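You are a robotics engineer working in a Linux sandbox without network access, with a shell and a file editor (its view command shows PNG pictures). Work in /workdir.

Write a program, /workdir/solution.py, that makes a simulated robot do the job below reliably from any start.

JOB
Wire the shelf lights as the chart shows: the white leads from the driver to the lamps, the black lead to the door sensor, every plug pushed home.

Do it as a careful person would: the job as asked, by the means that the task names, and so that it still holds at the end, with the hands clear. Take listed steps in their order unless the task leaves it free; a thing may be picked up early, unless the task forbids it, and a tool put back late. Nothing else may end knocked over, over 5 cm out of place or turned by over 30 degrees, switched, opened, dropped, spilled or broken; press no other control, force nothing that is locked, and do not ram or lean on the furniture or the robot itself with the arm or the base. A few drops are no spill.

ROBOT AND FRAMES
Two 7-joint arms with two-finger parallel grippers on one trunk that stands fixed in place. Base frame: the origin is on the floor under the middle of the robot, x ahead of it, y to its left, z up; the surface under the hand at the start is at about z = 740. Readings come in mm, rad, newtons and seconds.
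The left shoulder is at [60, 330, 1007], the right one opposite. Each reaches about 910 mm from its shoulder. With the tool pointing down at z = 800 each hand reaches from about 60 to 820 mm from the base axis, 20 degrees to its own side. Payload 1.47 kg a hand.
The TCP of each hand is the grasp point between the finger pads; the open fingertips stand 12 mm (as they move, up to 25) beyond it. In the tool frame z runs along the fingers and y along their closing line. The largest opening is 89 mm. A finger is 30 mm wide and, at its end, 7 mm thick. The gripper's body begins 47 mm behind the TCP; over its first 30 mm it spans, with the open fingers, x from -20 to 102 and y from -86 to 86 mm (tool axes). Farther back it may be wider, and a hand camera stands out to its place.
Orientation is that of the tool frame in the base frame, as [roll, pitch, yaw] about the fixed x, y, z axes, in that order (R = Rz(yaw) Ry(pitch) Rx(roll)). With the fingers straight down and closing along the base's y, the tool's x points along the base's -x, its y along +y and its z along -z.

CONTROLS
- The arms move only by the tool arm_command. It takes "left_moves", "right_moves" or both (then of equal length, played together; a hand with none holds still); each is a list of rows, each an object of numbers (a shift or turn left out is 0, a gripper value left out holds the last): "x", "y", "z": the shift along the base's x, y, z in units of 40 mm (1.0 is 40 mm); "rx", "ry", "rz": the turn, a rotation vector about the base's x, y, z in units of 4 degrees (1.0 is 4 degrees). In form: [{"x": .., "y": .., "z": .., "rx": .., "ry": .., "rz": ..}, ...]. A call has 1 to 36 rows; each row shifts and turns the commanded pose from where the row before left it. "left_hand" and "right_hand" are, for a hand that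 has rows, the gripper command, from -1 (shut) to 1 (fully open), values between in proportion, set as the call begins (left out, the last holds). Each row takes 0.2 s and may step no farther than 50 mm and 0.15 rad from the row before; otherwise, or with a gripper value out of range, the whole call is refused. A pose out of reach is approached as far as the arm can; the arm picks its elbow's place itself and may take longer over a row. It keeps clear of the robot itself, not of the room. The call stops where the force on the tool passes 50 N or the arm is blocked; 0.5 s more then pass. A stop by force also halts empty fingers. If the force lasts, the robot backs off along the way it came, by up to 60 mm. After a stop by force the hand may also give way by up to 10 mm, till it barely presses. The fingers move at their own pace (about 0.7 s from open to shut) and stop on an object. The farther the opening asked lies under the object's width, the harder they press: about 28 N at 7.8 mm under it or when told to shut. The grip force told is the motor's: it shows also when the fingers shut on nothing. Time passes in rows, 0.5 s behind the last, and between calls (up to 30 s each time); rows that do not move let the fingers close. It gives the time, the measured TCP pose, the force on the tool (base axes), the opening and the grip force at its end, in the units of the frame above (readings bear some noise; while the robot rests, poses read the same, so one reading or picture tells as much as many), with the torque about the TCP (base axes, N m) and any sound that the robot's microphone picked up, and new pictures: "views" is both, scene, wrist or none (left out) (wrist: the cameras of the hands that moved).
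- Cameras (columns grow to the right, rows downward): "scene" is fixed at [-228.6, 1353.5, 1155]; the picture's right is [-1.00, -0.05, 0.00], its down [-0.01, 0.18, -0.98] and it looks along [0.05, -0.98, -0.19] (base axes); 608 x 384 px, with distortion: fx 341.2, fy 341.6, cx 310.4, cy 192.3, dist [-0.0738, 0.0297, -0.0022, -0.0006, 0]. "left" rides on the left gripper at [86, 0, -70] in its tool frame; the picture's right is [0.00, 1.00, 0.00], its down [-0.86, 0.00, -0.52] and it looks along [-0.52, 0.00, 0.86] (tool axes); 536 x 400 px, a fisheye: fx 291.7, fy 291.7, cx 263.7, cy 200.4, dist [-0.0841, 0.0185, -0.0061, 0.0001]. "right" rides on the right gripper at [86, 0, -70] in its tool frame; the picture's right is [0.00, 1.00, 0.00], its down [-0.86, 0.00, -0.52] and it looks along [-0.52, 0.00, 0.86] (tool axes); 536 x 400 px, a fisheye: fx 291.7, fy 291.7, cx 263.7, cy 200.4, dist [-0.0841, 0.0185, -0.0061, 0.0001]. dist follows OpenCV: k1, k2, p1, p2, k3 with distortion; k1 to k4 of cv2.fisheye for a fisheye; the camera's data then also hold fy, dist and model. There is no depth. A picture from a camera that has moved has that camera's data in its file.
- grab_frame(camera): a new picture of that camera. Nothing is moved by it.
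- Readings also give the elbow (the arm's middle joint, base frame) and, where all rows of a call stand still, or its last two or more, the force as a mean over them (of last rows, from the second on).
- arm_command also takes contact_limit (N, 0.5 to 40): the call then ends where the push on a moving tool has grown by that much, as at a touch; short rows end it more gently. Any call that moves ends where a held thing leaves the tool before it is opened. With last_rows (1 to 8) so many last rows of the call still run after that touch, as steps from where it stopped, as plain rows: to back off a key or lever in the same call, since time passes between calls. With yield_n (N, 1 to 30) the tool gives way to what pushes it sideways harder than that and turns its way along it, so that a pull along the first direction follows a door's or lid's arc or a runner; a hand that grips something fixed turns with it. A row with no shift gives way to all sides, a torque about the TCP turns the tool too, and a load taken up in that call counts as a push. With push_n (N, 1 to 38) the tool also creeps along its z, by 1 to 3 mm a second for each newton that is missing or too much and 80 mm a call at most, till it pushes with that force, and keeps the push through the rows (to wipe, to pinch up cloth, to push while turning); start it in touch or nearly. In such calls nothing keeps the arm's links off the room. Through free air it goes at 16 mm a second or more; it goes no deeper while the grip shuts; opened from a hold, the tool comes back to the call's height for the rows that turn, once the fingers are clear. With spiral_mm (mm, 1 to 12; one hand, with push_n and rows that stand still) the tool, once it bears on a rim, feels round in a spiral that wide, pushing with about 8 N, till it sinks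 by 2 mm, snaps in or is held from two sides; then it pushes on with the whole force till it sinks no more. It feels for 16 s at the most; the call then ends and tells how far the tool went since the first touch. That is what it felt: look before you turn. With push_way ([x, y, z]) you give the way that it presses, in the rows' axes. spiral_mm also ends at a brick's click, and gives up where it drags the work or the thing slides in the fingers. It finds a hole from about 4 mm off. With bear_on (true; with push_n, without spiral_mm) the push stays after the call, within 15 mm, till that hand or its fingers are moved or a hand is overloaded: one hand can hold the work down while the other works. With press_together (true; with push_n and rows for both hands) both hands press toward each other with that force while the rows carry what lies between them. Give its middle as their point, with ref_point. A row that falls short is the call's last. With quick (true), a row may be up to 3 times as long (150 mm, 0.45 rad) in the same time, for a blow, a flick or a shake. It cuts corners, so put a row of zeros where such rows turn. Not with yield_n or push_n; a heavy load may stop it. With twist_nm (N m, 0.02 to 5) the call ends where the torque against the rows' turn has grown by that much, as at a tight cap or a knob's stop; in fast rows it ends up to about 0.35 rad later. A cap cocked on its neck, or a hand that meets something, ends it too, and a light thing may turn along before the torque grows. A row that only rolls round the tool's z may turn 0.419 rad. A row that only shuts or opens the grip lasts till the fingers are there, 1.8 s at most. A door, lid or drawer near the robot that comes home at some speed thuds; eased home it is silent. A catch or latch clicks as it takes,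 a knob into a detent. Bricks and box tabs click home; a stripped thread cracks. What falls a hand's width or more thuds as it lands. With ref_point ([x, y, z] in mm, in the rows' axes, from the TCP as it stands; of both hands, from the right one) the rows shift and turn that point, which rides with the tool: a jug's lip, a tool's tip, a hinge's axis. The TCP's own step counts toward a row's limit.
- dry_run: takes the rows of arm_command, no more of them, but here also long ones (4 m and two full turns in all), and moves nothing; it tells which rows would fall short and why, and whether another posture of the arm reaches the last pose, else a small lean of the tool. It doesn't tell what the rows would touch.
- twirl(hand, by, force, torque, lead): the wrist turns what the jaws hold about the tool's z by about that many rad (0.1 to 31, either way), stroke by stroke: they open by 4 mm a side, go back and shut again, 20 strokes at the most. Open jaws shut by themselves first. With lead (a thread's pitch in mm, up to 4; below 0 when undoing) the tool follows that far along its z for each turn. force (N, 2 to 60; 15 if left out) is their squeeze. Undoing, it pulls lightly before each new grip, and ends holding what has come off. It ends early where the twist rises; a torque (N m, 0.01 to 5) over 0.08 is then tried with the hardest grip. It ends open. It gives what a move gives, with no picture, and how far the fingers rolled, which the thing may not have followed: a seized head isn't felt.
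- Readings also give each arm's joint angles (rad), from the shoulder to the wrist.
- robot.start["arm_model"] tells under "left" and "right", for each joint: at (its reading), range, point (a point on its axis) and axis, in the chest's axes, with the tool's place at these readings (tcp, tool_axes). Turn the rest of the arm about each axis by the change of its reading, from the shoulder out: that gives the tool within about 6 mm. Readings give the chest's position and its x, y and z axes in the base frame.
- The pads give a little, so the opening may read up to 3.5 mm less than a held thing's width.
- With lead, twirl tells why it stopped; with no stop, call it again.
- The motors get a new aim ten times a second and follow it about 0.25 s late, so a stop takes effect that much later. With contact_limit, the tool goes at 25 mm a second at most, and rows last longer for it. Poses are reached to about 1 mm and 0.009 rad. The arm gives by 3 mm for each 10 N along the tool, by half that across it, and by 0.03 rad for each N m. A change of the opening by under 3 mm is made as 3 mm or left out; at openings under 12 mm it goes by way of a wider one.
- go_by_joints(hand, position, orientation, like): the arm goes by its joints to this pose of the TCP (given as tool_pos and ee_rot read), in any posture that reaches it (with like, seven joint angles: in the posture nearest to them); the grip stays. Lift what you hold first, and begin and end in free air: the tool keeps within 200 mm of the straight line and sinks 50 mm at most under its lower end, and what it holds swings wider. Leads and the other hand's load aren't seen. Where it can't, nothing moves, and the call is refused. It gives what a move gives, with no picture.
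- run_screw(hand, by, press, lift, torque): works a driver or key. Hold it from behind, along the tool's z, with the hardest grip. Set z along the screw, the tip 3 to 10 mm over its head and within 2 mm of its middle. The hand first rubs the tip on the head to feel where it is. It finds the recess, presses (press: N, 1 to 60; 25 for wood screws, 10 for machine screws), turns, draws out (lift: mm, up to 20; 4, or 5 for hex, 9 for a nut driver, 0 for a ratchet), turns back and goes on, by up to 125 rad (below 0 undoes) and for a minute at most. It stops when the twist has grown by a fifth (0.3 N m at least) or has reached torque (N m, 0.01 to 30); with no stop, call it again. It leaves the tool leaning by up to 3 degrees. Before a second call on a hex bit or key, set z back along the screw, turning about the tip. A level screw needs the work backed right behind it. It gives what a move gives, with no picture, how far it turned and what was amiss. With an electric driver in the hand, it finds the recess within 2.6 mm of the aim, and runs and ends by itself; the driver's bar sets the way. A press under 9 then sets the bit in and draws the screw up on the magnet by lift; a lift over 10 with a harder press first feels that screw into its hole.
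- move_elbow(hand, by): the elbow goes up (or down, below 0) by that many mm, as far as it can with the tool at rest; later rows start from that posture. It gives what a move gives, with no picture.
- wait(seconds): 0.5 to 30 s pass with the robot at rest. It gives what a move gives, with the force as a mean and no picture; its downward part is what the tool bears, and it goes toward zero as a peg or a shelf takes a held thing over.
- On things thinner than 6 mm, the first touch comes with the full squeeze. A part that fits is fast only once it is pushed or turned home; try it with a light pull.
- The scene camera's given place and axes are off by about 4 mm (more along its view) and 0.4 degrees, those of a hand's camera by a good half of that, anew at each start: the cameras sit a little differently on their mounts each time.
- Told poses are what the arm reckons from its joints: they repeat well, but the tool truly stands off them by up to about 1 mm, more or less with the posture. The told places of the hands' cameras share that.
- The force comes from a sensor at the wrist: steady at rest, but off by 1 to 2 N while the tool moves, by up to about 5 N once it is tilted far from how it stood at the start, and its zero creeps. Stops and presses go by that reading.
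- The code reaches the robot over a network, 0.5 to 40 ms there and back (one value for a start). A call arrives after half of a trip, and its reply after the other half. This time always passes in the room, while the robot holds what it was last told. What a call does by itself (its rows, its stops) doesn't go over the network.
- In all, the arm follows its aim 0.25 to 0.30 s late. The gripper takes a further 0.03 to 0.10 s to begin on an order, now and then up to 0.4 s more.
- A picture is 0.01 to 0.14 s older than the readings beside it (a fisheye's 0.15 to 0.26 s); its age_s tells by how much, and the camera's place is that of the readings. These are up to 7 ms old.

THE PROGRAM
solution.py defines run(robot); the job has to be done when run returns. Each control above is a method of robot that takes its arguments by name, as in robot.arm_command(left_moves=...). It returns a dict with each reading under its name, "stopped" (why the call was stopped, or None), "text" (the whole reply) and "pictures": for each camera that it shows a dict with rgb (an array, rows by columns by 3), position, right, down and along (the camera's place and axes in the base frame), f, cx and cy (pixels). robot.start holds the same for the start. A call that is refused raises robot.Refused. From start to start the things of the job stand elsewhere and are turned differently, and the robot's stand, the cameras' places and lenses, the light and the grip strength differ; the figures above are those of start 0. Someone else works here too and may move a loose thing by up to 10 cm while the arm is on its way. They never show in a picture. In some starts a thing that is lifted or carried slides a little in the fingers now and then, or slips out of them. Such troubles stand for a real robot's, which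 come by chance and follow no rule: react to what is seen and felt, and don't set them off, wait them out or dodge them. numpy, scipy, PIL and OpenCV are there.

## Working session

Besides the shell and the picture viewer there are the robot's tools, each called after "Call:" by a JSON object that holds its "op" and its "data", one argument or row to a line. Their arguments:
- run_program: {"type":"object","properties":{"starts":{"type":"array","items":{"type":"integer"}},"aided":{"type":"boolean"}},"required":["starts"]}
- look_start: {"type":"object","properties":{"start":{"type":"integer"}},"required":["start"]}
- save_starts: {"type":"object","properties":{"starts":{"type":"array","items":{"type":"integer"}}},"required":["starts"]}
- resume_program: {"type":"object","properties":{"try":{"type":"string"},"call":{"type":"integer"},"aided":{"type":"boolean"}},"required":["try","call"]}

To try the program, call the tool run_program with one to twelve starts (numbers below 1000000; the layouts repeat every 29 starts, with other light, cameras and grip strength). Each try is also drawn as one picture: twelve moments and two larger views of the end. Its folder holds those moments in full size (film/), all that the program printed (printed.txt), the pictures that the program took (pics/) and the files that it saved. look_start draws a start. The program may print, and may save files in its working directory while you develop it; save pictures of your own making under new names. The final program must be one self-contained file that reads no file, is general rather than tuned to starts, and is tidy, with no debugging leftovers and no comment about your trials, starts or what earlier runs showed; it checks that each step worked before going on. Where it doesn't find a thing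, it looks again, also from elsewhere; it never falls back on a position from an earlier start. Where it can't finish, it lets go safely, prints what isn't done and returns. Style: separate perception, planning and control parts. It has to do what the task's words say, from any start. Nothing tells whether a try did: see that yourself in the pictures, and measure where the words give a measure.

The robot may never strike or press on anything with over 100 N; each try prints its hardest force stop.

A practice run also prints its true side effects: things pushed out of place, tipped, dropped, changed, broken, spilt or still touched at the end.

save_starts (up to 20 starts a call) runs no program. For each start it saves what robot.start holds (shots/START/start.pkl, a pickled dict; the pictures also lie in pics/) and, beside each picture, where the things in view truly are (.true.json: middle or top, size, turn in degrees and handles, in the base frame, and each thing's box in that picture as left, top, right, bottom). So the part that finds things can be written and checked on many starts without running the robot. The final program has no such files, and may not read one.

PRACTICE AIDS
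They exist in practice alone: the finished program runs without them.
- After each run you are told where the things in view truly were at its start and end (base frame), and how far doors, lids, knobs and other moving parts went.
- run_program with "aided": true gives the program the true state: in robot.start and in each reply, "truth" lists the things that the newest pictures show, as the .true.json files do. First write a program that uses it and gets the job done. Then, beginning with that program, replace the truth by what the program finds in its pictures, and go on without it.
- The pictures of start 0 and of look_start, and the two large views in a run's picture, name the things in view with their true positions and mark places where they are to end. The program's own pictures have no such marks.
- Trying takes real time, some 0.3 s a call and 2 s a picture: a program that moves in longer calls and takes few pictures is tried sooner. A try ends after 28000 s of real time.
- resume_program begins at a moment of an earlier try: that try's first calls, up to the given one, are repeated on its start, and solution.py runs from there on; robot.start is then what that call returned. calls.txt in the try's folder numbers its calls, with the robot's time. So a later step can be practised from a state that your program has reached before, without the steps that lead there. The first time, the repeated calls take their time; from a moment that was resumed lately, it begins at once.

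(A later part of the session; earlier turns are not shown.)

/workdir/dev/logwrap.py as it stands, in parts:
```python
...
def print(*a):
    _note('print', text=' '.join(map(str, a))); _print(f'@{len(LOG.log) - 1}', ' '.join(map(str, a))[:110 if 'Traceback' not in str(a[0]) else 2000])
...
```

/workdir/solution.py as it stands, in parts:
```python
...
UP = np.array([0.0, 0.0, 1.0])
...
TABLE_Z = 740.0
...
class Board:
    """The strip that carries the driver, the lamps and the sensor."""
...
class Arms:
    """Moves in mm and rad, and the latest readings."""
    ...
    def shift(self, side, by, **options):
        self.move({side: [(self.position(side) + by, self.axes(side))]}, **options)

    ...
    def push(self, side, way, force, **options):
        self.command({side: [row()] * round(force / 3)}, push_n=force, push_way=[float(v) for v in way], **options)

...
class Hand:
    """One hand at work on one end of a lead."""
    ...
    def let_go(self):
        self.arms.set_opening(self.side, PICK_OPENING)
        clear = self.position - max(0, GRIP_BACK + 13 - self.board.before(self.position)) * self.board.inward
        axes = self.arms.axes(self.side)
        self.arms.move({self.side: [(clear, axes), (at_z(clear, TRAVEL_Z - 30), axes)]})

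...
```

Call:
{"op": "run_program", "data": {
  "starts": [1102,1017,1105,1106,1108,1109,1111,1114,1116,1117,1118,1119]
}}

```text
start 1102: the program ran to its end; ended at 291 s after 130 calls; force stops 0; side effects: none; picture: runs/036_start1102/film.png
truly, at the start (base frame, mm): white lead middle [286.0, -217.0, 743.0]; white lead plug middle [407.0, -161.0, 746.0], turned -90.0 degrees; white lead plug middle [407.0, -281.0, 746.0], turned -92.0 degrees; white lead middle [261.0, 168.0, 743.0]; white lead plug middle [348.0, 271.0, 746.0], turned -66.0 degrees; white lead plug middle [396.0, 161.0, 746.0], turned -66.0 degrees; white lead middle [306.0, -31.0, 743.0]; white lead plug middle [436.0, 5.0, 746.0], turned -101.0 degrees; white lead plug middle [413.0, -113.0, 746.0], turned -101.0 degrees; black lead middle [270.0, -351.0, 743.0]; black lead plug middle [408.0, -347.0, 746.0], turned -114.0 degrees; black lead plug middle [357.0, -456.0, 746.0], turned -115.0 degrees; wiring chart middle [744.0, -21.0, 873.0], turned -90.0 degrees
truly, at the end (base frame, mm): white lead middle [383.0, -156.0, 760.0]; white lead plug middle [486.0, -25.0, 783.0], turned -90.0 degrees; white lead plug middle [486.0, -290.0, 783.0], turned -90.0 degrees; white lead middle [386.0, 68.0, 765.0]; white lead plug middle [486.0, 210.0, 783.0], turned -90.0 degrees; white lead plug middle [486.0, -75.0, 783.0], turned -90.0 degrees; white lead middle [375.0, -16.0, 759.0]; white lead plug middle [486.0, 90.0, 783.0], turned -90.0 degrees; white lead plug middle [486.0, -125.0, 783.0], turned -90.0 degrees; black lead middle [378.0, -293.0, 760.0]; black lead plug middle [488.0, -175.0, 783.0], turned -90.0 degrees; black lead plug middle [488.0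, -410.0, 783.0], turned -90.0 degrees; wiring chart middle [744.0, -21.0, 873.0], turned -90.0 degrees
All leads are wired as the chart shows, and every plug is home.

start 1017: the program ran to its end; ended at 315 s after 137 calls; force stops 0; side effects: none; picture: runs/036_start1017/film.png
truly, at the start (base frame, mm): white lead middle [298.0, -277.0, 743.0]; white lead plug middle [390.0, -181.0, 746.0], turned -70.0 degrees; white lead plug middle [432.0, -293.0, 746.0], turned -69.0 degrees; white lead middle [263.0, 253.0, 743.0]; white lead plug middle [398.0, 253.0, 746.0], turned -116.0 degrees; white lead plug middle [345.0, 145.0, 746.0], turned -116.0 degrees; white lead middle [303.0, -72.0, 743.0]; white lead plug middle [382.0, 37.0, 746.0], turned -62.0 degrees; white lead plug middle [438.0, -70.0, 746.0], turned -62.0 degrees; black lead middle [248.0, -392.0, 744.0]; black lead plug middle [353.0, -297.0, 746.0], turned -73.0 degrees; black lead plug middle [380.0, -421.0, 746.0], turned -76.0 degrees; wiring chart middle [721.0, -161.0, 873.0], turned -90.0 degrees
truly, at the end (base frame, mm): white lead middle [383.0, -157.0, 760.0]; white lead plug middle [486.0, -25.0, 783.0], turned -90.0 degrees; white lead plug middle [486.0, -290.0, 783.0], turned -90.0 degrees; white lead middle [387.0, 68.0, 764.0]; white lead plug middle [486.0, 210.0, 783.0], turned -90.0 degrees; white lead plug middle [486.0, -75.0, 783.0], turned -90.0 degrees; white lead middle [375.0, -21.0, 758.0]; white lead plug middle [486.0, 90.0, 783.0], turned -90.0 degrees; white lead plug middle [486.0, -125.0, 783.0], turned -90.0 degrees; black lead middle [378.0, -291.0, 760.0]; black lead plug middle [488.0, -175.0, 783.0], turned -90.0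 degrees; black lead plug middle [488.0, -410.0, 783.0], turned -90.0 degrees; wiring chart middle [721.0, -161.0, 873.0], turned -90.0 degrees
All leads are wired as the chart shows, and every plug is home.

start 1105: the program ran to its end; ended at 346 s after 147 calls; force stops 0; side effects: none; picture: runs/036_start1105/film.png
truly, at the start (base frame, mm): white lead middle [326.0, -20.0, 743.0]; white lead plug middle [442.0, 49.0, 746.0], turned -86.0 degrees; white lead plug middle [451.0, -71.0, 746.0], turned -86.0 degrees; white lead middle [280.0, 331.0, 743.0]; white lead plug middle [396.0, 399.0, 746.0], turned -86.0 degrees; white lead plug middle [404.0, 279.0, 746.0], turned -86.0 degrees; white lead middle [294.0, 109.0, 743.0]; white lead plug middle [377.0, 216.0, 746.0], turned -64.0 degrees; white lead plug middle [429.0, 107.0, 746.0], turned -64.0 degrees; black lead middle [272.0, -234.0, 743.0]; black lead plug middle [405.0, -203.0, 746.0], turned -103.0 degrees; black lead plug middle [379.0, -320.0, 746.0], turned -103.0 degrees; wiring chart middle [717.0, -8.0, 873.0], turned -88.0 degrees
truly, at the end (base frame, mm): white lead middle [383.0, -6.0, 759.0]; white lead plug middle [486.0, 125.0, 783.0], turned -90.0 degrees; white lead plug middle [486.0, -140.0, 783.0], turned -90.0 degrees; white lead middle [388.0, 218.0, 760.0]; white lead plug middle [486.0, 360.0, 783.0], turned -90.0 degrees; white lead plug middle [486.0, 75.0, 783.0], turned -90.0 degrees; white lead middle [375.0, 133.0, 760.0]; white lead plug middle [486.0, 240.0, 783.0], turned -90.0 degrees; white lead plug middle [486.0, 25.0, 783.0], turned -90.0 degrees; black lead middle [378.0, -143.0, 760.0]; black lead plug middle [488.0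, -25.0, 783.0], turned -90.0 degrees; black lead plug middle [488.0, -260.0, 783.0], turned -90.0 degrees; wiring chart middle [717.0, -8.0, 873.0], turned -88.0 degrees
All leads are wired as the chart shows, and every plug is home.

start 1106: the program ran to its end; ended at 314 s after 139 calls; force stops 0; side effects: none; picture: runs/036_start1106/film.png
truly, at the start (base frame, mm): white lead middle [329.0, -137.0, 743.0]; white lead plug middle [446.0, -70.0, 746.0], turned -86.0 degrees; white lead plug middle [453.0, -190.0, 746.0], turned -86.0 degrees; white lead middle [319.0, 274.0, 743.0]; white lead plug middle [429.0, 353.0, 746.0], turned -81.0 degrees; white lead plug middle [448.0, 234.0, 746.0], turned -81.0 degrees; white lead middle [281.0, 52.0, 743.0]; white lead plug middle [415.0, 54.0, 746.0], turned -116.0 degrees; white lead plug middle [363.0, -54.0, 746.0], turned -116.0 degrees; black lead middle [278.0, -317.0, 743.0]; black lead plug middle [389.0, -238.0, 746.0], turned -81.0 degrees; black lead plug middle [409.0, -356.0, 746.0], turned -81.0 degrees; wiring chart middle [714.0, 40.0, 873.0], turned -89.0 degrees
truly, at the end (base frame, mm): white lead middle [383.0, -106.0, 760.0]; white lead plug middle [486.0, 25.0, 783.0], turned -90.0 degrees; white lead plug middle [486.0, -240.0, 783.0], turned -90.0 degrees; white lead middle [386.0, 117.0, 764.0]; white lead plug middle [486.0, 260.0, 783.0], turned -90.0 degrees; white lead plug middle [486.0, -25.0, 783.0], turned -91.0 degrees; white lead middle [375.0, 34.0, 758.0]; white lead plug middle [486.0, 140.0, 783.0], turned -90.0 degrees; white lead plug middle [486.0, -75.0, 783.0], turned -90.0 degrees; black lead middle [378.0, -242.0, 760.0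]; black lead plug middle [488.0, -125.0, 783.0], turned -90.0 degrees; black lead plug middle [488.0, -360.0, 783.0], turned -90.0 degrees; wiring chart middle [714.0, 40.0, 873.0], turned -89.0 degrees
All leads are wired as the chart shows, and every plug is home.

start 1108: the program ran to its end; ended at 306 s after 137 calls; force stops 0; side effects: none; picture: runs/036_start1108/film.png
truly, at the start (base frame, mm): white lead middle [259.0, -137.0, 743.0]; white lead plug middle [346.0, -34.0, 746.0], turned -66.0 degrees; white lead plug middle [394.0, -144.0, 746.0], turned -66.0 degrees; white lead middle [299.0, 366.0, 743.0]; white lead plug middle [433.0, 366.0, 746.0], turned -116.0 degrees; white lead plug middle [380.0, 258.0, 746.0], turned -116.0 degrees; white lead middle [331.0, 47.0, 745.0]; white lead plug middle [453.0, 53.0, 746.0], turned -104.0 degrees; white lead plug middle [423.0, -64.0, 746.0], turned -104.0 degrees; black lead middle [300.0, -314.0, 743.0]; black lead plug middle [434.0, -288.0, 746.0], turned -105.0 degrees; black lead plug middle [403.0, -404.0, 746.0], turned -105.0 degrees; wiring chart middle [776.0, -64.0, 873.0], turned -90.0 degrees
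truly, at the end (base frame, mm): white lead middle [383.0, -58.0, 761.0]; white lead plug middle [486.0, 75.0, 783.0], turned -90.0 degrees; white lead plug middle [486.0, -190.0, 783.0], turned -90.0 degrees; white lead middle [386.0, 167.0, 766.0]; white lead plug middle [486.0, 310.0, 783.0], turned -90.0 degrees; white lead plug middle [486.0, 25.0, 783.0], turned -90.0 degrees; white lead middle [378.0, 98.0, 760.0]; white lead plug middle [486.0, 190.0, 783.0], turned -90.0 degrees; white lead plug middle [486.0, -25.0, 783.0], turned -90.0 degrees; black lead middle [378.0, -191.0, 760.0]; black lead plug middle [488.0, -75.0, 783.0], turned -90.0 degrees; black lead plug middle [488.0, -310.0, 783.0], turned -90.0 degrees
All leads are wired as the chart shows, and every plug is home.

start 1109: the program ran to its end; ended at 285 s after 128 calls; force stops 0; side effects: none; picture: runs/036_start1109/film.png
truly, at the start (base frame, mm): white lead middle [344.0, -11.0, 743.0]; white lead plug middle [478.0, 1.0, 746.0], turned -111.0 degrees; white lead plug middle [435.0, -111.0, 746.0], turned -111.0 degrees; white lead middle [278.0, 278.0, 742.0]; white lead plug middle [409.0, 306.0, 746.0], turned -104.0 degrees; white lead plug middle [380.0, 190.0, 746.0], turned -104.0 degrees; white lead middle [281.0, 74.0, 743.0]; white lead plug middle [415.0, 94.0, 746.0], turned -108.0 degrees; white lead plug middle [376.0, -19.0, 746.0], turned -108.0 degrees; black lead middle [337.0, -178.0, 743.0]; black lead plug middle [471.0, -206.0, 746.0], turned -128.0 degrees; black lead plug middle [398.0, -301.0, 746.0], turned -128.0 degrees; wiring chart middle [764.0, -23.0, 873.0], turned -91.0 degrees
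truly, at the end (base frame, mm): white lead middle [433.0, -6.0, 759.0]; white lead plug middle [536.0, 125.0, 783.0], turned -90.0 degrees; white lead plug middle [536.0, -140.0, 783.0], turned -90.0 degrees; white lead middle [438.0, 217.0, 761.0]; white lead plug middle [536.0, 360.0, 783.0], turned -90.0 degrees; white lead plug middle [536.0, 75.0, 783.0], turned -90.0 degrees; white lead middle [425.0, 132.0, 760.0]; white lead plug middle [536.0, 240.0, 783.0], turned -90.0 degrees; white lead plug middle [536.0, 25.0, 783.0], turned -90.0 degrees; black lead middle [428.0, -141.0, 760.0]; black lead plug middle [538.0, -25.0, 783.0], turned -90.0 degrees; black lead plug middle [538.0, -260.0, 783.0], turned -90.0 degrees; wiring chart middle [764.0, -23.0, 873.0], turned -91.0 degrees
All leads are wired as the chart shows, and every plug is home.

start 1111: the program ran to its end; ended at 313 s after 139 calls; force stops 0; side effects: none; picture: runs/036_start1111/film.png
truly, at the start (base frame, mm): white lead middle [327.0, -109.0, 743.0]; white lead plug middle [447.0, -46.0, 746.0], turned -89.0 degrees; white lead plug middle [449.0, -166.0, 746.0], turned -89.0 degrees; white lead middle [321.0, 198.0, 743.0]; white lead plug middle [427.0, 280.0, 746.0], turned -79.0 degrees; white lead plug middle [450.0, 162.0, 746.0], turned -79.0 degrees; white lead middle [292.0, 23.0, 743.0]; white lead plug middle [389.0, 116.0, 746.0], turned -73.0 degrees; white lead plug middle [425.0, 1.0, 746.0], turned -73.0 degrees; black lead middle [244.0, -262.0, 742.0]; black lead plug middle [380.0, -258.0, 746.0], turned -114.0 degrees; black lead plug middle [331.0, -367.0, 746.0], turned -114.0 degrees; wiring chart middle [751.0, 56.0,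 873.0], turned -97.0 degrees
truly, at the end (base frame, mm): white lead middle [383.0, -106.0, 760.0]; white lead plug middle [486.0, 25.0, 783.0], turned -90.0 degrees; white lead plug middle [486.0, -240.0, 783.0], turned -90.0 degrees; white lead middle [387.0, 118.0, 764.0]; white lead plug middle [486.0, 260.0, 783.0], turned -90.0 degrees; white lead plug middle [486.0, -25.0, 783.0], turned -90.0 degrees; white lead middle [375.0, 28.0, 758.0]; white lead plug middle [486.0, 140.0, 783.0], turned -90.0 degrees; white lead plug middle [486.0, -75.0, 783.0], turned -90.0 degrees; black lead middle [378.0, -242.0, 760.0]; black lead plug middle [488.0, -125.0, 783.0], turned -90.0 degrees; black lead plug middle [488.0, -360.0, 783.0], turned -90.0 degrees; wiring chart middle [751.0, 56.0, 873.0], turned -97.0 degrees
All leads are wired as the chart shows, and every plug is home.

start 1114: the program ran to its end; ended at 315 s after 138 calls; force stops 0; side effects: none; picture: runs/036_start1114/film.png
truly, at the start (base frame, mm): white lead middle [309.0, -174.0, 743.0]; white lead plug middle [442.0, -158.0, 746.0], turned -110.0 degrees; white lead plug middle [402.0, -271.0, 746.0], turned -110.0 degrees; white lead middle [267.0, 14.0, 744.0]; white lead plug middle [375.0, 89.0, 746.0], turned -82.0 degrees; white lead plug middle [398.0, -32.0, 746.0], turned -87.0 degrees; white lead middle [324.0, 6.0, 743.0]; white lead plug middle [452.0, 36.0, 746.0], turned -102.0 degrees; white lead plug middle [430.0, -82.0, 746.0], turned -103.0 degrees; black lead middle [278.0, -470.0, 743.0]; black lead plug middle [407.0, -424.0, 746.0], turned -96.0 degrees; black lead plug middle [394.0, -543.0, 746.0], turned -96.0 degrees; wiring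 chart middle [761.0, -143.0, 873.0], turned -87.0 degrees
truly, at the end (base frame, mm): white lead middle [383.0, -207.0, 760.0]; white lead plug middle [486.0, -75.0, 783.0], turned -90.0 degrees; white lead plug middle [486.0, -340.0, 783.0], turned -90.0 degrees; white lead middle [387.0, 18.0, 764.0]; white lead plug middle [486.0, 160.0, 783.0], turned -90.0 degrees; white lead plug middle [486.0, -125.0, 783.0], turned -90.0 degrees; white lead middle [375.0, -69.0, 760.0]; white lead plug middle [486.0, 40.0, 783.0], turned -90.0 degrees; white lead plug middle [486.0, -175.0, 783.0], turned -90.0 degrees; black lead middle [378.0, -341.0, 760.0]; black lead plug middle [488.0, -225.0, 783.0], turned -90.0 degrees; black lead plug middle [488.0, -460.0, 783.0], turned -90.0 degrees
All leads are wired as the chart shows, and every plug is home.

start 1116: the program ran to its end; ended at 276 s after 128 calls; force stops 0; side effects: none; picture: runs/036_start1116/film.png
truly, at the start (base frame, mm): white lead middle [271.0, -172.0, 743.0]; white lead plug middle [368.0, -79.0, 746.0], turned -73.0 degrees; white lead plug middle [404.0, -193.0, 746.0], turned -73.0 degrees; white lead middle [296.0, 283.0, 743.0]; white lead plug middle [429.0, 303.0, 746.0], turned -108.0 degrees; white lead plug middle [392.0, 189.0, 746.0], turned -108.0 degrees; white lead middle [325.0, 36.0, 743.0]; white lead plug middle [452.0, 81.0, 746.0], turned -97.0 degrees; white lead plug middle [437.0, -38.0, 746.0], turned -97.0 degrees; black lead middle [308.0, -336.0, 743.0]; black lead plug middle [439.0, -297.0, 746.0], turned -100.0 degrees; black lead plug middle [419.0, -416.0, 746.0], turned -100.0 degrees; wiring chart middle [757.0, -149.0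, 873.0], turned -87.0 degrees
truly, at the end (base frame, mm): white lead middle [383.0, -104.0, 760.0]; white lead plug middle [486.0, 25.0, 783.0], turned -90.0 degrees; white lead plug middle [486.0, -240.0, 783.0], turned -90.0 degrees; white lead middle [386.0, 118.0, 765.0]; white lead plug middle [486.0, 260.0, 783.0], turned -90.0 degrees; white lead plug middle [486.0, -25.0, 783.0], turned -90.0 degrees; white lead middle [375.0, 31.0, 759.0]; white lead plug middle [486.0, 140.0, 783.0], turned -90.0 degrees; white lead plug middle [486.0, -75.0, 783.0], turned -90.0 degrees; black lead middle [378.0, -241.0, 760.0]; black lead plug middle [488.0, -125.0, 783.0], turned -90.0 degrees; black lead plug middle [488.0, -360.0, 783.0], turned -90.0 degrees
All leads are wired as the chart shows, and every plug is home.

start 1117: the program ran to its end; ended at 397 s after 158 calls; force stops 0; side effects: none; picture: runs/036_start1117/film.png
truly, at the start (base frame, mm): white lead middle [289.0, -307.0, 743.0]; white lead plug middle [383.0, -211.0, 746.0], turned -71.0 degrees; white lead plug middle [423.0, -324.0, 746.0], turned -71.0 degrees; white lead middle [281.0, 153.0, 743.0]; white lead plug middle [406.0, 204.0, 746.0], turned -94.0 degrees; white lead plug middle [397.0, 84.0, 746.0], turned -94.0 degrees; white lead middle [256.0, -82.0, 743.0]; white lead plug middle [387.0, -51.0, 746.0], turned -103.0 degrees; white lead plug middle [360.0, -168.0, 746.0], turned -103.0 degrees; black lead middle [251.0, -444.0, 743.0]; black lead plug middle [377.0, -391.0, 746.0], turned -93.0 degrees; black lead plug middle [370.0, -511.0, 746.0], turned -93.0 degrees; wiring chart middle [743.0, -159.0, 873.0], turned -97.0 degrees
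truly, at the end (base frame, mm): white lead middle [383.0, -205.0, 760.0]; white lead plug middle [486.0, -75.0, 782.0], turned -90.0 degrees; white lead plug middle [486.0, -340.0, 783.0], turned -90.0 degrees; white lead middle [386.0, 17.0, 763.0]; white lead plug middle [486.0, 160.0, 782.0], turned -90.0 degrees; white lead plug middle [486.0, -125.0, 783.0], turned -90.0 degrees; white lead middle [375.0, -65.0, 759.0]; white lead plug middle [486.0, 40.0, 782.0], turned -90.0 degrees; white lead plug middle [485.0, -175.0, 784.0], turned -90.0 degrees; black lead middle [378.0, -343.0, 760.0]; black lead plug middle [488.0, -225.0, 783.0], turned -90.0 degrees; black lead plug middle [488.0, -460.0, 783.0], turned -90.0 degrees; wiring chart middle [743.0, -159.0, 873.0], turned -97.0 degrees
All leads are wired as the chart shows, and every plug is home.

start 1118: the program ran to its end; ended at 305 s after 129 calls; force stops 0; side effects: none; picture: runs/036_start1118/film.png
truly, at the start (base frame, mm): white lead middle [296.0, -251.0, 743.0]; white lead plug middle [427.0, -218.0, 746.0], turned -102.0 degrees; white lead plug middle [401.0, -335.0, 746.0], turned -102.0 degrees; white lead middle [274.0, 171.0, 743.0]; white lead plug middle [408.0, 183.0, 746.0], turned -111.0 degrees; white lead plug middle [365.0, 72.0, 746.0], turned -111.0 degrees; white lead middle [324.0, -12.0, 743.0]; white lead plug middle [434.0, 65.0, 746.0], turned -82.0 degrees; white lead plug middle [452.0, -54.0, 746.0], turned -82.0 degrees; black lead middle [266.0, -488.0, 743.0]; black lead plug middle [376.0, -408.0, 746.0], turned -80.0 degrees; black lead plug middle [397.0, -526.0, 746.0], turned -80.0 degrees; wiring chart middle [760.0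, -151.0, 873.0], turned -93.0 degrees
truly, at the end (base frame, mm): white lead middle [383.0, -206.0, 760.0]; white lead plug middle [486.0, -75.0, 783.0], turned -90.0 degrees; white lead plug middle [486.0, -340.0, 783.0], turned -90.0 degrees; white lead middle [387.0, 18.0, 764.0]; white lead plug middle [486.0, 160.0, 783.0], turned -90.0 degrees; white lead plug middle [486.0, -125.0, 783.0], turned -90.0 degrees; white lead middle [375.0, -72.0, 758.0]; white lead plug middle [486.0, 40.0, 783.0], turned -90.0 degrees; white lead plug middle [486.0, -175.0, 783.0], turned -90.0 degrees; black lead middle [377.0, -341.0, 760.0]; black lead plug middle [488.0, -225.0, 783.0], turned -90.0 degrees; black lead plug middle [488.0, -460.0, 783.0], turned -90.0 degrees
All leads are wired as the chart shows, and every plug is home.

start 1119: the program ran to its end; ended at 309 s after 137 calls; force stops 0; side effects: none; picture: runs/036_start1119/film.png
truly, at the start (base frame, mm): white lead middle [326.0, -43.0, 743.0]; white lead plug middle [456.0, -31.0, 746.0], turned -111.0 degrees; white lead plug middle [423.0, -141.0, 746.0], turned -112.0 degrees; white lead middle [303.0, 395.0, 743.0]; white lead plug middle [438.0, 405.0, 746.0], turned -112.0 degrees; white lead plug middle [392.0, 294.0, 746.0], turned -112.0 degrees; white lead middle [301.0, 67.0, 743.0]; white lead plug middle [408.0, 159.0, 746.0], turned -70.0 degrees; white lead plug middle [424.0, 49.0, 746.0], turned -69.0 degrees; black lead middle [303.0, -250.0, 743.0]; black lead plug middle [433.0, -208.0, 746.0], turned -98.0 degrees; black lead plug middle [417.0, -327.0, 746.0], turned -98.0 degrees; wiring chart middle [772.0, -15.0, 873.0], turned -89.0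 degrees
truly, at the end (base frame, mm): white lead middle [433.0, -7.0, 760.0]; white lead plug middle [536.0, 125.0, 783.0], turned -90.0 degrees; white lead plug middle [536.0, -140.0, 783.0], turned -90.0 degrees; white lead middle [436.0, 218.0, 763.0]; white lead plug middle [535.0, 360.0, 782.0], turned -90.0 degrees; white lead plug middle [536.0, 75.0, 783.0], turned -90.0 degrees; white lead middle [425.0, 132.0, 759.0]; white lead plug middle [536.0, 240.0, 783.0], turned -90.0 degrees; white lead plug middle [536.0, 25.0, 783.0], turned -90.0 degrees; black lead middle [428.0, -143.0, 760.0]; black lead plug middle [538.0, -25.0, 783.0], turned -90.0 degrees; black lead plug middle [538.0, -260.0, 783.0], turned -90.0 degrees; wiring chart middle [772.0, -15.0, 873.0], turned -89.0 degrees
All leads are wired as the chart shows, and every plug is home.
```

```bash
cd /workdir && ls runs/036_start1117 && ls runs/036_start1117/film && head -c 1500 runs/036_start1117/calls.txt; cat runs/036_start1117/printed.txt | head -20
```

```text
calls.txt
film
film.png
pics
printed.txt
solution.py
00_0s.png
01_19s.png
02_48s.png
03_69s.png
04_90s.png
05_110s.png
06_140s.png
07_175s.png
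08_217s.png
09_262s.png
10_332s.png
11_397s.png
1 2.3 s arm_command
2 4.5 s arm_command
3 6.7 s arm_command
4 11.3 s arm_command
5 13.5 s arm_command
6 14.9 s arm_command
7 16.7 s arm_command
8 18.7 s arm_command
9 30.6 s arm_command
10 33.9 s arm_command
11 35.4 s arm_command
12 37.0 s arm_command
13 38.4 s arm_command
14 39.4 s arm_command
15 40.6 s arm_command
16 42.7 s arm_command
17 43.9 s arm_command
18 45.9 s arm_command
19 48.3 s arm_command
20 49.7 s arm_command
21 50.7 s arm_command
22 52.9 s arm_command
23 54.9 s arm_command
24 62.1 s arm_command
25 65.3 s arm_command
26 66.9 s arm_command
27 68.5 s arm_command
28 70.3 s arm_command
29 71.3 s arm_command
30 72.5 s arm_command
31 74.4 s arm_command
32 75.6 s arm_command
33 84.3 s arm_command
34 86.3 s arm_command
35 88.7 s arm_command
36 90.1 s arm_command
37 91.1 s arm_command
38 93.3 s arm_command
39 95.3 s arm_command
40 103.5 s arm_command
41 106.7 s arm_command
42 108.3 s arm_command
43 109.9 s arm_command
44 111.8 s arm_command
45 112.8 s arm_command
46 114.0 s arm_command
47 116.0 s arm_command
48 117.2 s arm_command
49 120.6 s arm_command
50 122.6 s arm_command
51 124.6 s arm_command
52 126.0 s arm_command
53 126.9 s arm_command
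54 129.7 s arm_command
55 131.7 s arm_command
56 140.1 s arm_command
57 143.3 s arm_command
58 144.9 s arm_command
59 146.4 s arm_command
60 149.0 s arm_command
61 150.2 s arm_command
62 151.4 s arm_command
63 153.1 s arm_command
64 154.3 s arm_command
65 156.3 s arm_command
66 158.7 s arm_command
67 160.1 s arm_command
68 161.1 sAll leads are wired as the chart shows, and every plug is home.
```

View /workdir/runs/036_start1117/film.png

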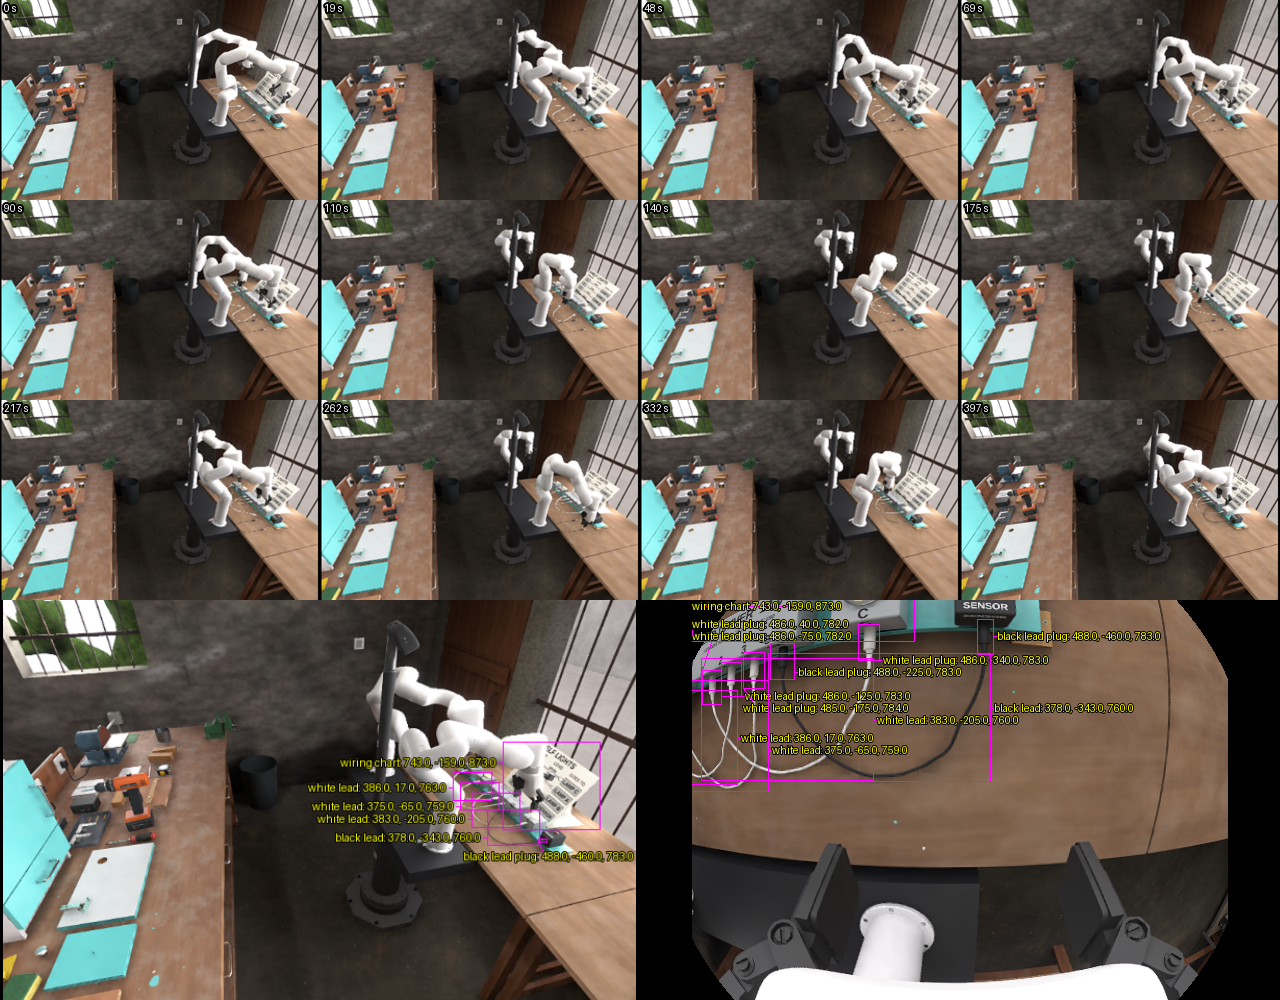

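```bash
cd /workdir && cat build.sh && ls src dev && cat src/logwrap* dev/logwrap* 2>/dev/null | head -90; cat dev/steps.py
```

```text
#!/bin/sh
cd /workdir; if [ "$1" = final ]; then cat src/p[0-9]*.py > solution.py; else cat src/p[0-9]*.py dev/logwrap.py > solution.py; fi; python3 -c "import ast;ast.parse(open('solution.py').read())"
dev:
aid1.py
aid2.py
aim.py
base.py
brief.py
cam.py
data.py
ex1.py
ex2.py
ex3.py
ex4.py
ex5.py
ex6.py
fault_019.py
fault_build.sh
faults.py
final_020.py
final_036.py
good_014.py
good_016.py
hold.py
logwrap.py
mont.py
showlog.py
stats.py
steps.py
t1.py
t10.py
t11.py
t12.py
t13.py
t14.py
t14r.py
t15.py
t16.py
t17.py
t18.py
t19.py
t2.py
t20.py
t21.py
t22.py
t23.py
t24.py
t25.py
t26.py
t27.py
t28.py
t29.py
t3.py
t30.py
t31.py
t32.py
t33.py
t34.py
t35.py
t36.py
t37.py
t38.py
t39.py
t4.py
t40.py
t41.py
t42.py
t5.py
t6.py
t7.py
t8.py
t9.py
top.py
unused.py

src:
p0_head.py
p1_cam.py
p2_board.py
p3_types.py
p4_leads.py
p5_plan.py
p6_arms.py
p7_job.py


# ---- development only: log every reply
import pickle as _pickle, time as _time, traceback as _tb, sys as _sys
class _Logged:
    def __init__(s, robot):
        s._r = robot; s.start = robot.start; s.Refused = robot.Refused; s.log = [('start', robot.start)]; s.notes = []
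    def __getattr__(s, name):
        f = getattr(s._r, name)
        def g(**k):
            r = f(**k)
            if name == 'grab_frame': return r
            fr = _sys._getframe(1); names = []
            while fr and len(names) < 5:
                if fr.f_code.co_name not in ('command', 'g', '_run', 'run', '<module>'): names.append(fr.f_code.co_name)
                if fr.f_code.co_name == 'run': break
                fr = fr.f_back
            hands = '+'.join(h for h in ('left', 'right') if h + '_moves' in k)
            s.log.append((f"{hands} {'<'.join(names[:3])}", r))
            return r
        return g
def _plain(p): return dict(front=p.front, heading=p.heading, socket=p.socket, pitch=p.pitch)
def _note(kind, **k): LOG.notes.append((len(LOG.log) - 1, kind, k))
_sb = survey_board
def survey_board(arms):
    b, w = _sb(arms); _note('board', middle=b.middle, heading=b.heading, sockets=b.sockets, wiring=w, shift={h: m.shift for h, m in arms.mounts.items()}); return b, w
_ns = Planner.next_step
def _next(self, leads, home, *a):
    _note('leads', leads=[dict(colour=l.colour, plugs=[_plain(p) for p in l.plugs], cord=l.cord, doubt=l.doubt) for l in leads], home=list(home))
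    st = _ns(self, leads, home, *a)
    if st: _note('step', lead=leads.index(st.lead), end=st.end, plug=_plain(st.plug), target=_plain(st.target), cord=st.cord_point, hold=st.hold(), hand=st.hand(),
                 cost=self.effort(st) + hindrance(*st.hold(), np.vstack([x.spheres for x in leads if x is not st.lead]), 1.5))
    return st
Planner.next_step = _next
_ft = find_mount_turns
def find_mount_turns(*a):
    t = _ft(*a); _note('turns', turns=t); return t
_fp = find_plug_near
def find_plug_near(v, g, c):
    p, s = _fp(v, g, c); _note('near', plug=_plain(p), off=p.grip - g.grip, score=s); return p, s
_pic = Arms.picture
def _picture(self, side):
    p = _pic(self, side); t, r = LOG.log[-1]; LOG.log[-1] = (t, {**r, 'pictures': {**r['pictures'], side: p}}); return p
Arms.picture = _picture
_print = print
def print(*a):
    _note('print', text=' '.join(map(str, a))); _print(f'@{len(LOG.log) - 1}', ' '.join(map(str, a))[:110 if 'Traceback' not in str(a[0]) else 2000])
_run = run
def run(robot):
    lg = _Logged(robot)
    globals()['LOG'] = lg
    try:
        _run(lg)
    except Exception:
        print(_tb.format_exc())
    finally:
        _pickle.dump(lg.log, open('log.pkl', 'wb')); _pickle.dump(lg.notes, open('notes.pkl', 'wb'))
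import sys,pickle,numpy as np
for path in sys.argv[1:]:
    log=pickle.load(open(path+'/log.pkl','rb')); notes=pickle.load(open(path+'/notes.pkl','rb'))
    print('==',path)
    b=[k for _,t,k in notes if t=='board']
    if not b: print(notes); continue
    m=b[0]['middle']; rel=lambda p:'[%.0f,%.0f]'%(m[0]-p[0],p[1]-m[1])
    st=[n for n,(i,t,k) in enumerate(notes) if t=='leads']+[len(notes)]
    for a,z in zip(st,st[1:]):
        i0=notes[a][0]; i1=notes[z][0] if z<len(notes) else len(log)-1
        o=f"@{i0} d{max(l['doubt'] for l in notes[a][2]['leads']):.1f} "
        for i,t,k in notes[a+1:z]:
            if t=='step': o+=f"{k['hand'][0]} {k['plug']['socket'] or rel(k['hold'][0])}{np.degrees(k['hold'][1]):.0f}°{'^%.0f'%np.degrees(k['plug']['pitch']) if abs(k['plug'].get('pitch',0))>.04 else ''} {'~%d'%k['cord'] if k['cord'] else ''}>{k['target']['socket'] or rel(k['target']['front'])} c{k['cost']:.1f} "
            if t=='near': o+=f"n{np.linalg.norm(k['off']):.0f}/{k['score']:.1f} "
            if t=='print': o+='!'+k['text'][:70]+' '
        prev=None
        for j in range(i0+1,i1+1):
            tag,r=log[j]; h=tag.split(' ')[0]
            if h in('left','right'):
                x=m[0]-r[h+'_tool_pos'][0]
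                if 'set_opening<close_on' in tag: o+=f"z{r[h+'_tool_pos'][2]:.0f} w{r[h+'_grip_width']} "
                if 'feel<plug_in' in tag: o+=f"| t{x:.1f} "
                if ' push<' in tag: o+=f"{'S' if r['stopped'] and ('sank' in r['stopped'] or 'felt' in r['stopped']) or any('too' in q and 'touch' in q for q in r) else 'p'}{x:.1f}({r['clock']-log[j-1][1]['clock']:.0f}s,{np.degrees(r[h+'_ee_rot'][1]):.0f}°) "
            if r.get('heard'): o+=f"*{r['heard']}{'' if r['heard']=='snap' else j} "
        print(o)
```

```bash
cd /workdir && ls runs/036_start1117/pics | head -12; ls runs/036_start1117/pics | wc -l; cat runs/036_start1117/pics/$(ls runs/036_start1117/pics | grep json | tail -1); ls runs
```

```text
000_left.json
000_left.png
000_right.json
000_right.png
000_scene.json
000_scene.png
001_left.json
001_left.png
001_right.json
001_right.png
002_left.json
002_left.png
162
{"position": [409.7, -429.4, 1080.3], "right": [-0.002, -1.0, -0.0004], "down": [-0.9438, 0.0017, 0.3307], "along": [-0.3307, 0.0011, -0.9438], "f": 291.7, "cx": 263.7, "cy": 200.4, "fy": 291.7, "dist": [-0.0841, 0.0185, -0.0061, 0.0001], "model": "fisheye", "age_s": 0.226}002_start1
004_start0
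005_start0
006_start0
007_start0
008_start12
008_start19
008_start28
008_start3
009_start0
009_start3
009_start4
009_start8
010_start4
011_start1
011_start10
011_start11
011_start12
011_start16
011_start2
011_start20
011_start21
011_start5
011_start6
011_start7
011_start9
012_start12
012_start9
013_start30
013_start33
013_start36
013_start37
013_start39
013_start40
013_start42
013_start48
013_start50
013_start51
013_start52
013_start56
014_start58
014_start60
014_start61
014_start63
014_start64
014_start72
014_start73
014_start74
014_start75
014_start76
014_start78
014_start82
015_start0
015_start12
015_start3
015_start4
015_start8
015_start9
016_start1008
016_start12345
016_start2350
016_start4711
016_start83
016_start84
016_start86
016_start9004
017_start1
017_start10
017_start19
017_start21
017_start22
017_start7
018_start1
018_start19
018_start22
018_start7
019_start10
019_start19
019_start21
019_start22
020_start117
020_start149
020_start181
020_start211
020_start242
020_start272
020_start303
020_start338
020_start369
020_start399
020_start429
020_start462
021_start242
021_start369
027_start501
027_start505
027_start535
027_start553
027_start572
027_start586
028_start505
034_start505
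034_start669
035_start505
036_start1017
036_start1102
036_start1105
036_start1106
036_start1108
036_start1109
036_start1111
036_start1114
036_start1116
036_start1117
036_start1118
036_start1119
```

```bash
cd /workdir && ./build.sh && wc -l solution.py
```

```text
1466 solution.py
```

Call:
{"op": "run_program", "data": {
  "starts": [1117,1119]
}}

```text
start 1117: the program ran to its end; ended at 303 s after 128 calls; force stops 0; side effects: none; picture: runs/037_start1117/film.png
truly, at the start (base frame, mm): white lead middle [289.0, -307.0, 743.0]; white lead plug middle [383.0, -211.0, 746.0], turned -71.0 degrees; white lead plug middle [423.0, -324.0, 746.0], turned -71.0 degrees; white lead middle [281.0, 153.0, 743.0]; white lead plug middle [406.0, 204.0, 746.0], turned -94.0 degrees; white lead plug middle [397.0, 84.0, 746.0], turned -94.0 degrees; white lead middle [256.0, -82.0, 743.0]; white lead plug middle [387.0, -51.0, 746.0], turned -103.0 degrees; white lead plug middle [360.0, -168.0, 746.0], turned -103.0 degrees; black lead middle [251.0, -444.0, 743.0]; black lead plug middle [377.0, -391.0, 746.0], turned -93.0 degrees; black lead plug middle [370.0, -511.0, 746.0], turned -93.0 degrees; wiring chart middle [743.0, -159.0, 873.0], turned -97.0 degrees
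truly, at the end (base frame, mm): white lead middle [383.0, -204.0, 760.0]; white lead plug middle [486.0, -75.0, 783.0], turned -90.0 degrees; white lead plug middle [486.0, -340.0, 783.0], turned -90.0 degrees; white lead middle [386.0, 17.0, 765.0]; white lead plug middle [486.0, 160.0, 783.0], turned -90.0 degrees; white lead plug middle [486.0, -125.0, 783.0], turned -90.0 degrees; white lead middle [375.0, -65.0, 759.0]; white lead plug middle [486.0, 40.0, 783.0], turned -90.0 degrees; white lead plug middle [486.0, -175.0, 783.0], turned -90.0 degrees; black lead middle [378.0, -343.0, 760.0]; black lead plug middle [488.0, -225.0, 783.0], turned -90.0 degrees; black lead plug middle [488.0, -460.0, 783.0], turned -90.0 degrees; wiring chart middle [743.0, -159.0, 873.0], turned -97.0 degrees
@128 All leads are wired as the chart shows, and every plug is home.

start 1119: the program ran to its end; ended at 325 s after 138 calls; force stops 0; side effects: none; picture: runs/037_start1119/film.png
truly, at the start (base frame, mm): white lead middle [326.0, -43.0, 743.0]; white lead plug middle [456.0, -31.0, 746.0], turned -111.0 degrees; white lead plug middle [423.0, -141.0, 746.0], turned -112.0 degrees; white lead middle [303.0, 395.0, 743.0]; white lead plug middle [438.0, 405.0, 746.0], turned -112.0 degrees; white lead plug middle [392.0, 294.0, 746.0], turned -112.0 degrees; white lead middle [301.0, 67.0, 743.0]; white lead plug middle [408.0, 159.0, 746.0], turned -70.0 degrees; white lead plug middle [424.0, 49.0, 746.0], turned -69.0 degrees; black lead middle [303.0, -250.0, 743.0]; black lead plug middle [433.0, -208.0, 746.0], turned -98.0 degrees; black lead plug middle [417.0, -327.0, 746.0], turned -98.0 degrees; wiring chart middle [772.0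, -15.0, 873.0], turned -89.0 degrees
truly, at the end (base frame, mm): white lead middle [433.0, -7.0, 760.0]; white lead plug middle [536.0, 125.0, 783.0], turned -90.0 degrees; white lead plug middle [536.0, -140.0, 783.0], turned -90.0 degrees; white lead middle [436.0, 218.0, 764.0]; white lead plug middle [536.0, 360.0, 783.0], turned -90.0 degrees; white lead plug middle [536.0, 75.0, 783.0], turned -90.0 degrees; white lead middle [425.0, 131.0, 759.0]; white lead plug middle [536.0, 240.0, 783.0], turned -90.0 degrees; white lead plug middle [536.0, 25.0, 783.0], turned -90.0 degrees; black lead middle [428.0, -143.0, 760.0]; black lead plug middle [538.0, -25.0, 783.0], turned -90.0 degrees; black lead plug middle [538.0, -260.0, 783.0], turned -90.0 degrees; wiring chart middle [772.0, -15.0, 873.0], turned -89.0 degrees
@138 All leads are wired as the chart shows, and every plug is home.
```

```bash
cd /workdir && python3 dev/steps.py runs/037_start1117 runs/037_start1119; python3 - <<'E'
import json,glob
for r in ('036_start1117','036_start1119'):
    t=[float(l.split()[1]) for l in open(f'runs/{r}/calls.txt')]
    print(r,' '.join(f"{i+1}:{b-a:.1f}" for i,(a,b) in enumerate(zip([0]+t,t))))
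    for f in sorted(glob.glob(f'runs/{r}/pics/*.json')):
        j=json.load(open(f))
        if j['position'][2]<900: print(f[-14:],j['position'],end='; ')
    print()
E
```

```text
== runs/037_start1117
@8 d0.6 l [98,355]-4° >A c0.3 n3/1.0 z765 w12.7 | t26.9 p25.4(1s,0°) p18.2(2s,1°) *snap 
@23 d0.6 l [117,101]-13° >B c0.5 n2/1.0 z765 w12.7 | t28.3 p25.1(1s,0°) p18.6(2s,1°) *snap 
@38 d0.6 r [120,-62]19° >1 c0.6 n3/1.0 z765 w12.7 | t28.1 p25.7(1s,0°) p18.0(2s,1°) *snap 
@53 d0.6 r [106,232]3° >2 c0.8 n3/1.0 z767 w12.7 | t28.4 p25.5(1s,0°) p18.0(2s,2°) *snap 
@68 d0.6 r [139,-15]-40° >3 c0.4 n3/1.0 z766 w12.7 | t29.8 p27.3(1s,0°) p19.8(2s,1°) *snap 
@83 d0.6 r [76,-167]-43° >C c0.2 n3/1.1 z766 w12.7 | t29.0 p27.2(1s,1°) p19.3(2s,2°) *snap 
@98 d0.6 r [134,-359]-4° >SENSOR c0.4 n3/1.0 z765 w12.7 | t32.3 p29.6(1s,1°) p19.4(2s,1°) *snap 
@113 d0.6 r [125,-235]-9° >SW c0.7 n3/1.0 z765 w12.7 | t32.8 p29.7(1s,0°) p19.7(2s,1°) *snap 
@128 d0.4 !All leads are wired as the chart shows, and every plug is home. 
== runs/037_start1119
@8 d0.6 l [115,358]-22° >A c0.4 n3/1.0 z766 w12.7 | t29.7 p27.1(1s,1°) p19.1(2s,2°) *snap 
@23 d0.6 l [145,107]20° >B c0.5 n2/1.0 z766 w12.7 | t27.8 p26.7(1s,0°) S18.3(4s,3°) *snap p17.0(2s,4°) 
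@39 d0.6 l [97,-72]-39° >1 c0.6 n3/1.0 z766 w12.7 | t30.0 p27.6(1s,1°) p19.8(2s,1°) *snap 
@54 d0.6 l [97,-19]-53° >3 c0.3 n2/1.0 z766 w12.7 | t29.5 p27.3(1s,1°) p20.1(2s,2°) *snap 
@69 d0.6 r [129,-183]-54° >C c0.4 n2/1.0 z766 w12.7 | t29.9 p27.7(1s,0°) p20.7(2s,1°) *snap 
@84 d0.6 l [159,238]-17° >2 c0.9 n2/1.0 z766 w12.7 | t28.1 p26.6(1s,1°) p18.9(2s,2°) *snap 
@99 d0.6 r [140,-376]-9° >SENSOR c0.5 n2/1.0 z766 w12.7 | t31.3 p26.7(1s,0°) p18.7(2s,1°) *snap 
@114 d0.6 r [119,-252]-18° >SW c0.7 n2/1.0 z765 w12.7 | t32.2 p29.7(1s,0°) p18.7(2s,1°) *snap 
@129 d0.4 l B0° >B c0.0 z803 w12.7 p20.6(2s,1°) 
@138 d0.4 !All leads are wired as the chart shows, and every plug is home. 
036_start1117 1:2.3 2:2.2 3:2.2 4:4.6 5:2.2 6:1.4 7:1.8 8:2.0 9:11.9 10:3.3 11:1.5 12:1.6 13:1.4 14:1.0 15:1.2 16:2.1 17:1.2 18:2.0 19:2.4 20:1.4 21:1.0 22:2.2 23:2.0 24:7.2 25:3.2 26:1.6 27:1.6 28:1.8 29:1.0 30:1.2 31:1.9 32:1.2 33:8.7 34:2.0 35:2.4 36:1.4 37:1.0 38:2.2 39:2.0 40:8.2 41:3.2 42:1.6 43:1.6 44:1.9 45:1.0 46:1.2 47:2.0 48:1.2 49:3.4 50:2.0 51:2.0 52:1.4 53:0.9 54:2.8 55:2.0 56:8.4 57:3.2 58:1.6 59:1.5 60:2.6 61:1.2 62:1.2 63:1.7 64:1.2 65:2.0 66:2.4 67:1.4 68:1.0 69:2.8 70:2.0 71:9.6 72:3.4 73:1.6 74:1.6 75:2.0 76:1.1 77:1.2 78:1.8 79:1.2 80:16.8 81:2.0 82:2.0 83:1.4 84:0.9 85:2.8 86:2.0 87:9.8 88:3.3 89:1.5 90:1.6 91:2.0 92:1.2 93:1.2 94:1.7 95:1.1 96:2.0 97:2.5 98:1.3 99:1.0 100:2.8 101:2.0 102:9.8 103:3.4 104:1.6 105:1.6 106:1.5 107:1.2 108:1.2 109:2.0 110:1.2 111:2.0 112:2.0 113:1.4 114:0.9 115:2.8 116:2.0 117:10.1 118:3.2 119:1.6 120:1.6 121:2.2 122:1.2 123:1.1 124:1.6 125:1.2 126:2.0 127:2.0 128:1.4 129:1.0 130:2.7 131:2.0 132:10.2 133:3.4 134:1.5 135:2.0 136:2.0 137:1.4 138:1.0 139:2.8 140:2.0 141:8.8 142:3.4 143:1.6 144:2.0 145:2.0 146:1.4 147:0.9 148:2.2 149:2.0 150:8.5 151:3.4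 152:1.6 153:2.0 154:2.4 155:1.4 156:1.0 157:2.4 158:2.0
/002_left.json [365.1, 98.3, 894.5]; 002_right.json [366.8, -170.9, 895.5]; /003_left.json [366.7, -120.3, 895.0]; 003_right.json [367.3, -400.7, 896.2]; /012_left.json [484.0, 198.3, 883.6]; /032_left.json [465.0, -67.8, 882.9]; 054_right.json [459.7, -182.2, 885.4]; 075_right.json [478.7, 88.0, 884.7]; 093_right.json [424.6, -217.7, 884.9]; 113_right.json [485.7, -372.7, 885.2]; 130_right.json [451.0, -512.5, 885.2]; 147_right.json [459.0, -396.1, 884.7]; 
036_start1119 1:2.1 2:2.1 3:2.2 4:4.8 5:2.2 6:1.3 7:1.8 8:2.0 9:10.4 10:3.2 11:1.6 12:1.5 13:1.6 14:1.1 15:1.2 16:2.0 17:1.2 18:1.9 19:2.0 20:1.3 21:1.0 22:3.2 23:1.9 24:7.8 25:3.2 26:1.6 27:1.5 28:1.8 29:0.9 30:1.2 31:2.1 32:1.1 33:2.0 34:2.0 35:1.3 36:1.0 37:3.1 38:2.0 39:7.0 40:3.4 41:1.8 42:1.5 43:2.2 44:1.1 45:1.2 46:1.7 47:1.2 48:1.9 49:2.4 50:1.4 51:1.0 52:3.1 53:2.0 54:7.4 55:3.4 56:1.6 57:1.5 58:2.2 59:1.1 60:1.2 61:1.6 62:1.2 63:1.9 64:2.0 65:1.3 66:1.0 67:3.2 68:1.9 69:7.3 70:3.2 71:1.6 72:1.5 73:2.2 74:0.9 75:1.2 76:1.5 77:1.1 78:2.0 79:2.4 80:1.3 81:1.0 82:1.9 83:2.0 84:8.7 85:3.4 86:1.6 87:1.5 88:2.8 89:0.9 90:1.2 91:1.8 92:1.1 93:2.0 94:2.4 95:1.3 96:1.0 97:3.1 98:2.0 99:9.2 100:3.5 101:1.5 102:1.6 103:1.7 104:1.0 105:1.1 106:1.6 107:1.1 108:2.0 109:2.0 110:1.3 111:1.0 112:2.3 113:2.0 114:8.9 115:3.2 116:1.6 117:1.5 118:2.4 119:0.9 120:1.2 121:1.7 122:1.2 123:1.9 124:2.4 125:1.4 126:0.9 127:2.0 128:2.0 129:8.9 130:3.4 131:1.5 132:2.0 133:2.0 134:1.3 135:1.0 136:3.1 137:2.0
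/002_left.json [419.1, 311.2, 894.6]; 002_right.json [420.2, 41.6, 895.8]; /003_left.json [418.7, 90.6, 893.9]; 003_right.json [419.0, -189.8, 895.7]; /012_left.json [514.4, 377.8, 883.5]; /032_left.json [486.3, 188.0, 883.4]; /052_left.json [516.6, -75.6, 884.1]; /072_left.json [504.3, -28.4, 884.1]; 090_right.json [472.8, -202.5, 885.0]; /108_left.json [473.7, 264.0, 883.9]; 126_right.json [496.4, -336.2, 885.0]; 143_right.json [513.2, -226.9, 884.3]; 
```

```bash
cd /workdir && cat > dev/probe1.py <<'E'


def run(robot):
    def brief(tag, r):
        side = SIDE
        print(tag, r['clock'], r[side+'_tool_pos'], np.round(np.degrees(r[side+'_ee_rot']),1).tolist(), 'F', r[side+'_wrist_force'], 'T', r[side+'_wrist_torque'], 'w', r[side+'_grip_width'], r.get('heard'), r['stopped'], {k: v for k, v in r.items() if 'touch' in k})
    def truth(r):
        print('   ', [(t.get('middle'), ) for t in r.get('truth', []) if 'plug' in t.get('name', '') and t.get('middle')[2] > 770])
    arms = Arms(robot)
    brief('start', robot.start)
    board = Board(np.array([FACE, 0, TABLE_Z]), 0.0)
    hand = Hand(arms, SIDE, board)
    for force, opt in SEQ:
        arms.push(SIDE, board.inward, force, look=True, **opt)
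        brief(f'press {force} {opt}', arms.state); truth(arms.state)
    hand.let_go()
    arms.shift(SIDE, 20 * UP, look=True)
    truth(arms.state)
E
cat src/p[0-9]*.py dev/probe1.py > solution.py; cat >> solution.py <<'E'
SIDE, FACE = 'right', 500.0
SEQ = [(8, {}), (22, dict(spiral_mm=5)), (22, {}), (22, {})]
E
python3 - <<'E'
import pickle,glob
d=pickle.load(open(glob.glob('/workdir/runs/019_start10/log.pkl')[0],'rb'))
print([r for t,r in d if r.get('truth')][3]['truth'][:3])
E
```

```text
[{'name': 'white lead', 'centre': [404.0, -72.0, 743.0], 'corners': [[335.0, -86.0, 745.0], [464.0, -171.0, 746.0], [520.0, -65.0, 746.0], [367.0, -11.0, 743.0]], 'top_z': 746.0}, {'name': 'white lead plug', 'centre': [539.0, -75.0, 746.0], 'size': [13.0, 13.0, 48.0], 'yaw': -118.0, 'tilt': 90, 'foot_top_z': [740.0, 753.0]}, {'name': 'white lead plug', 'centre': [483.0, -181.0, 746.0], 'size': [13.0, 13.0, 48.0], 'yaw': -118.0, 'tilt': 90, 'foot_top_z': [740.0, 753.0]}]
```

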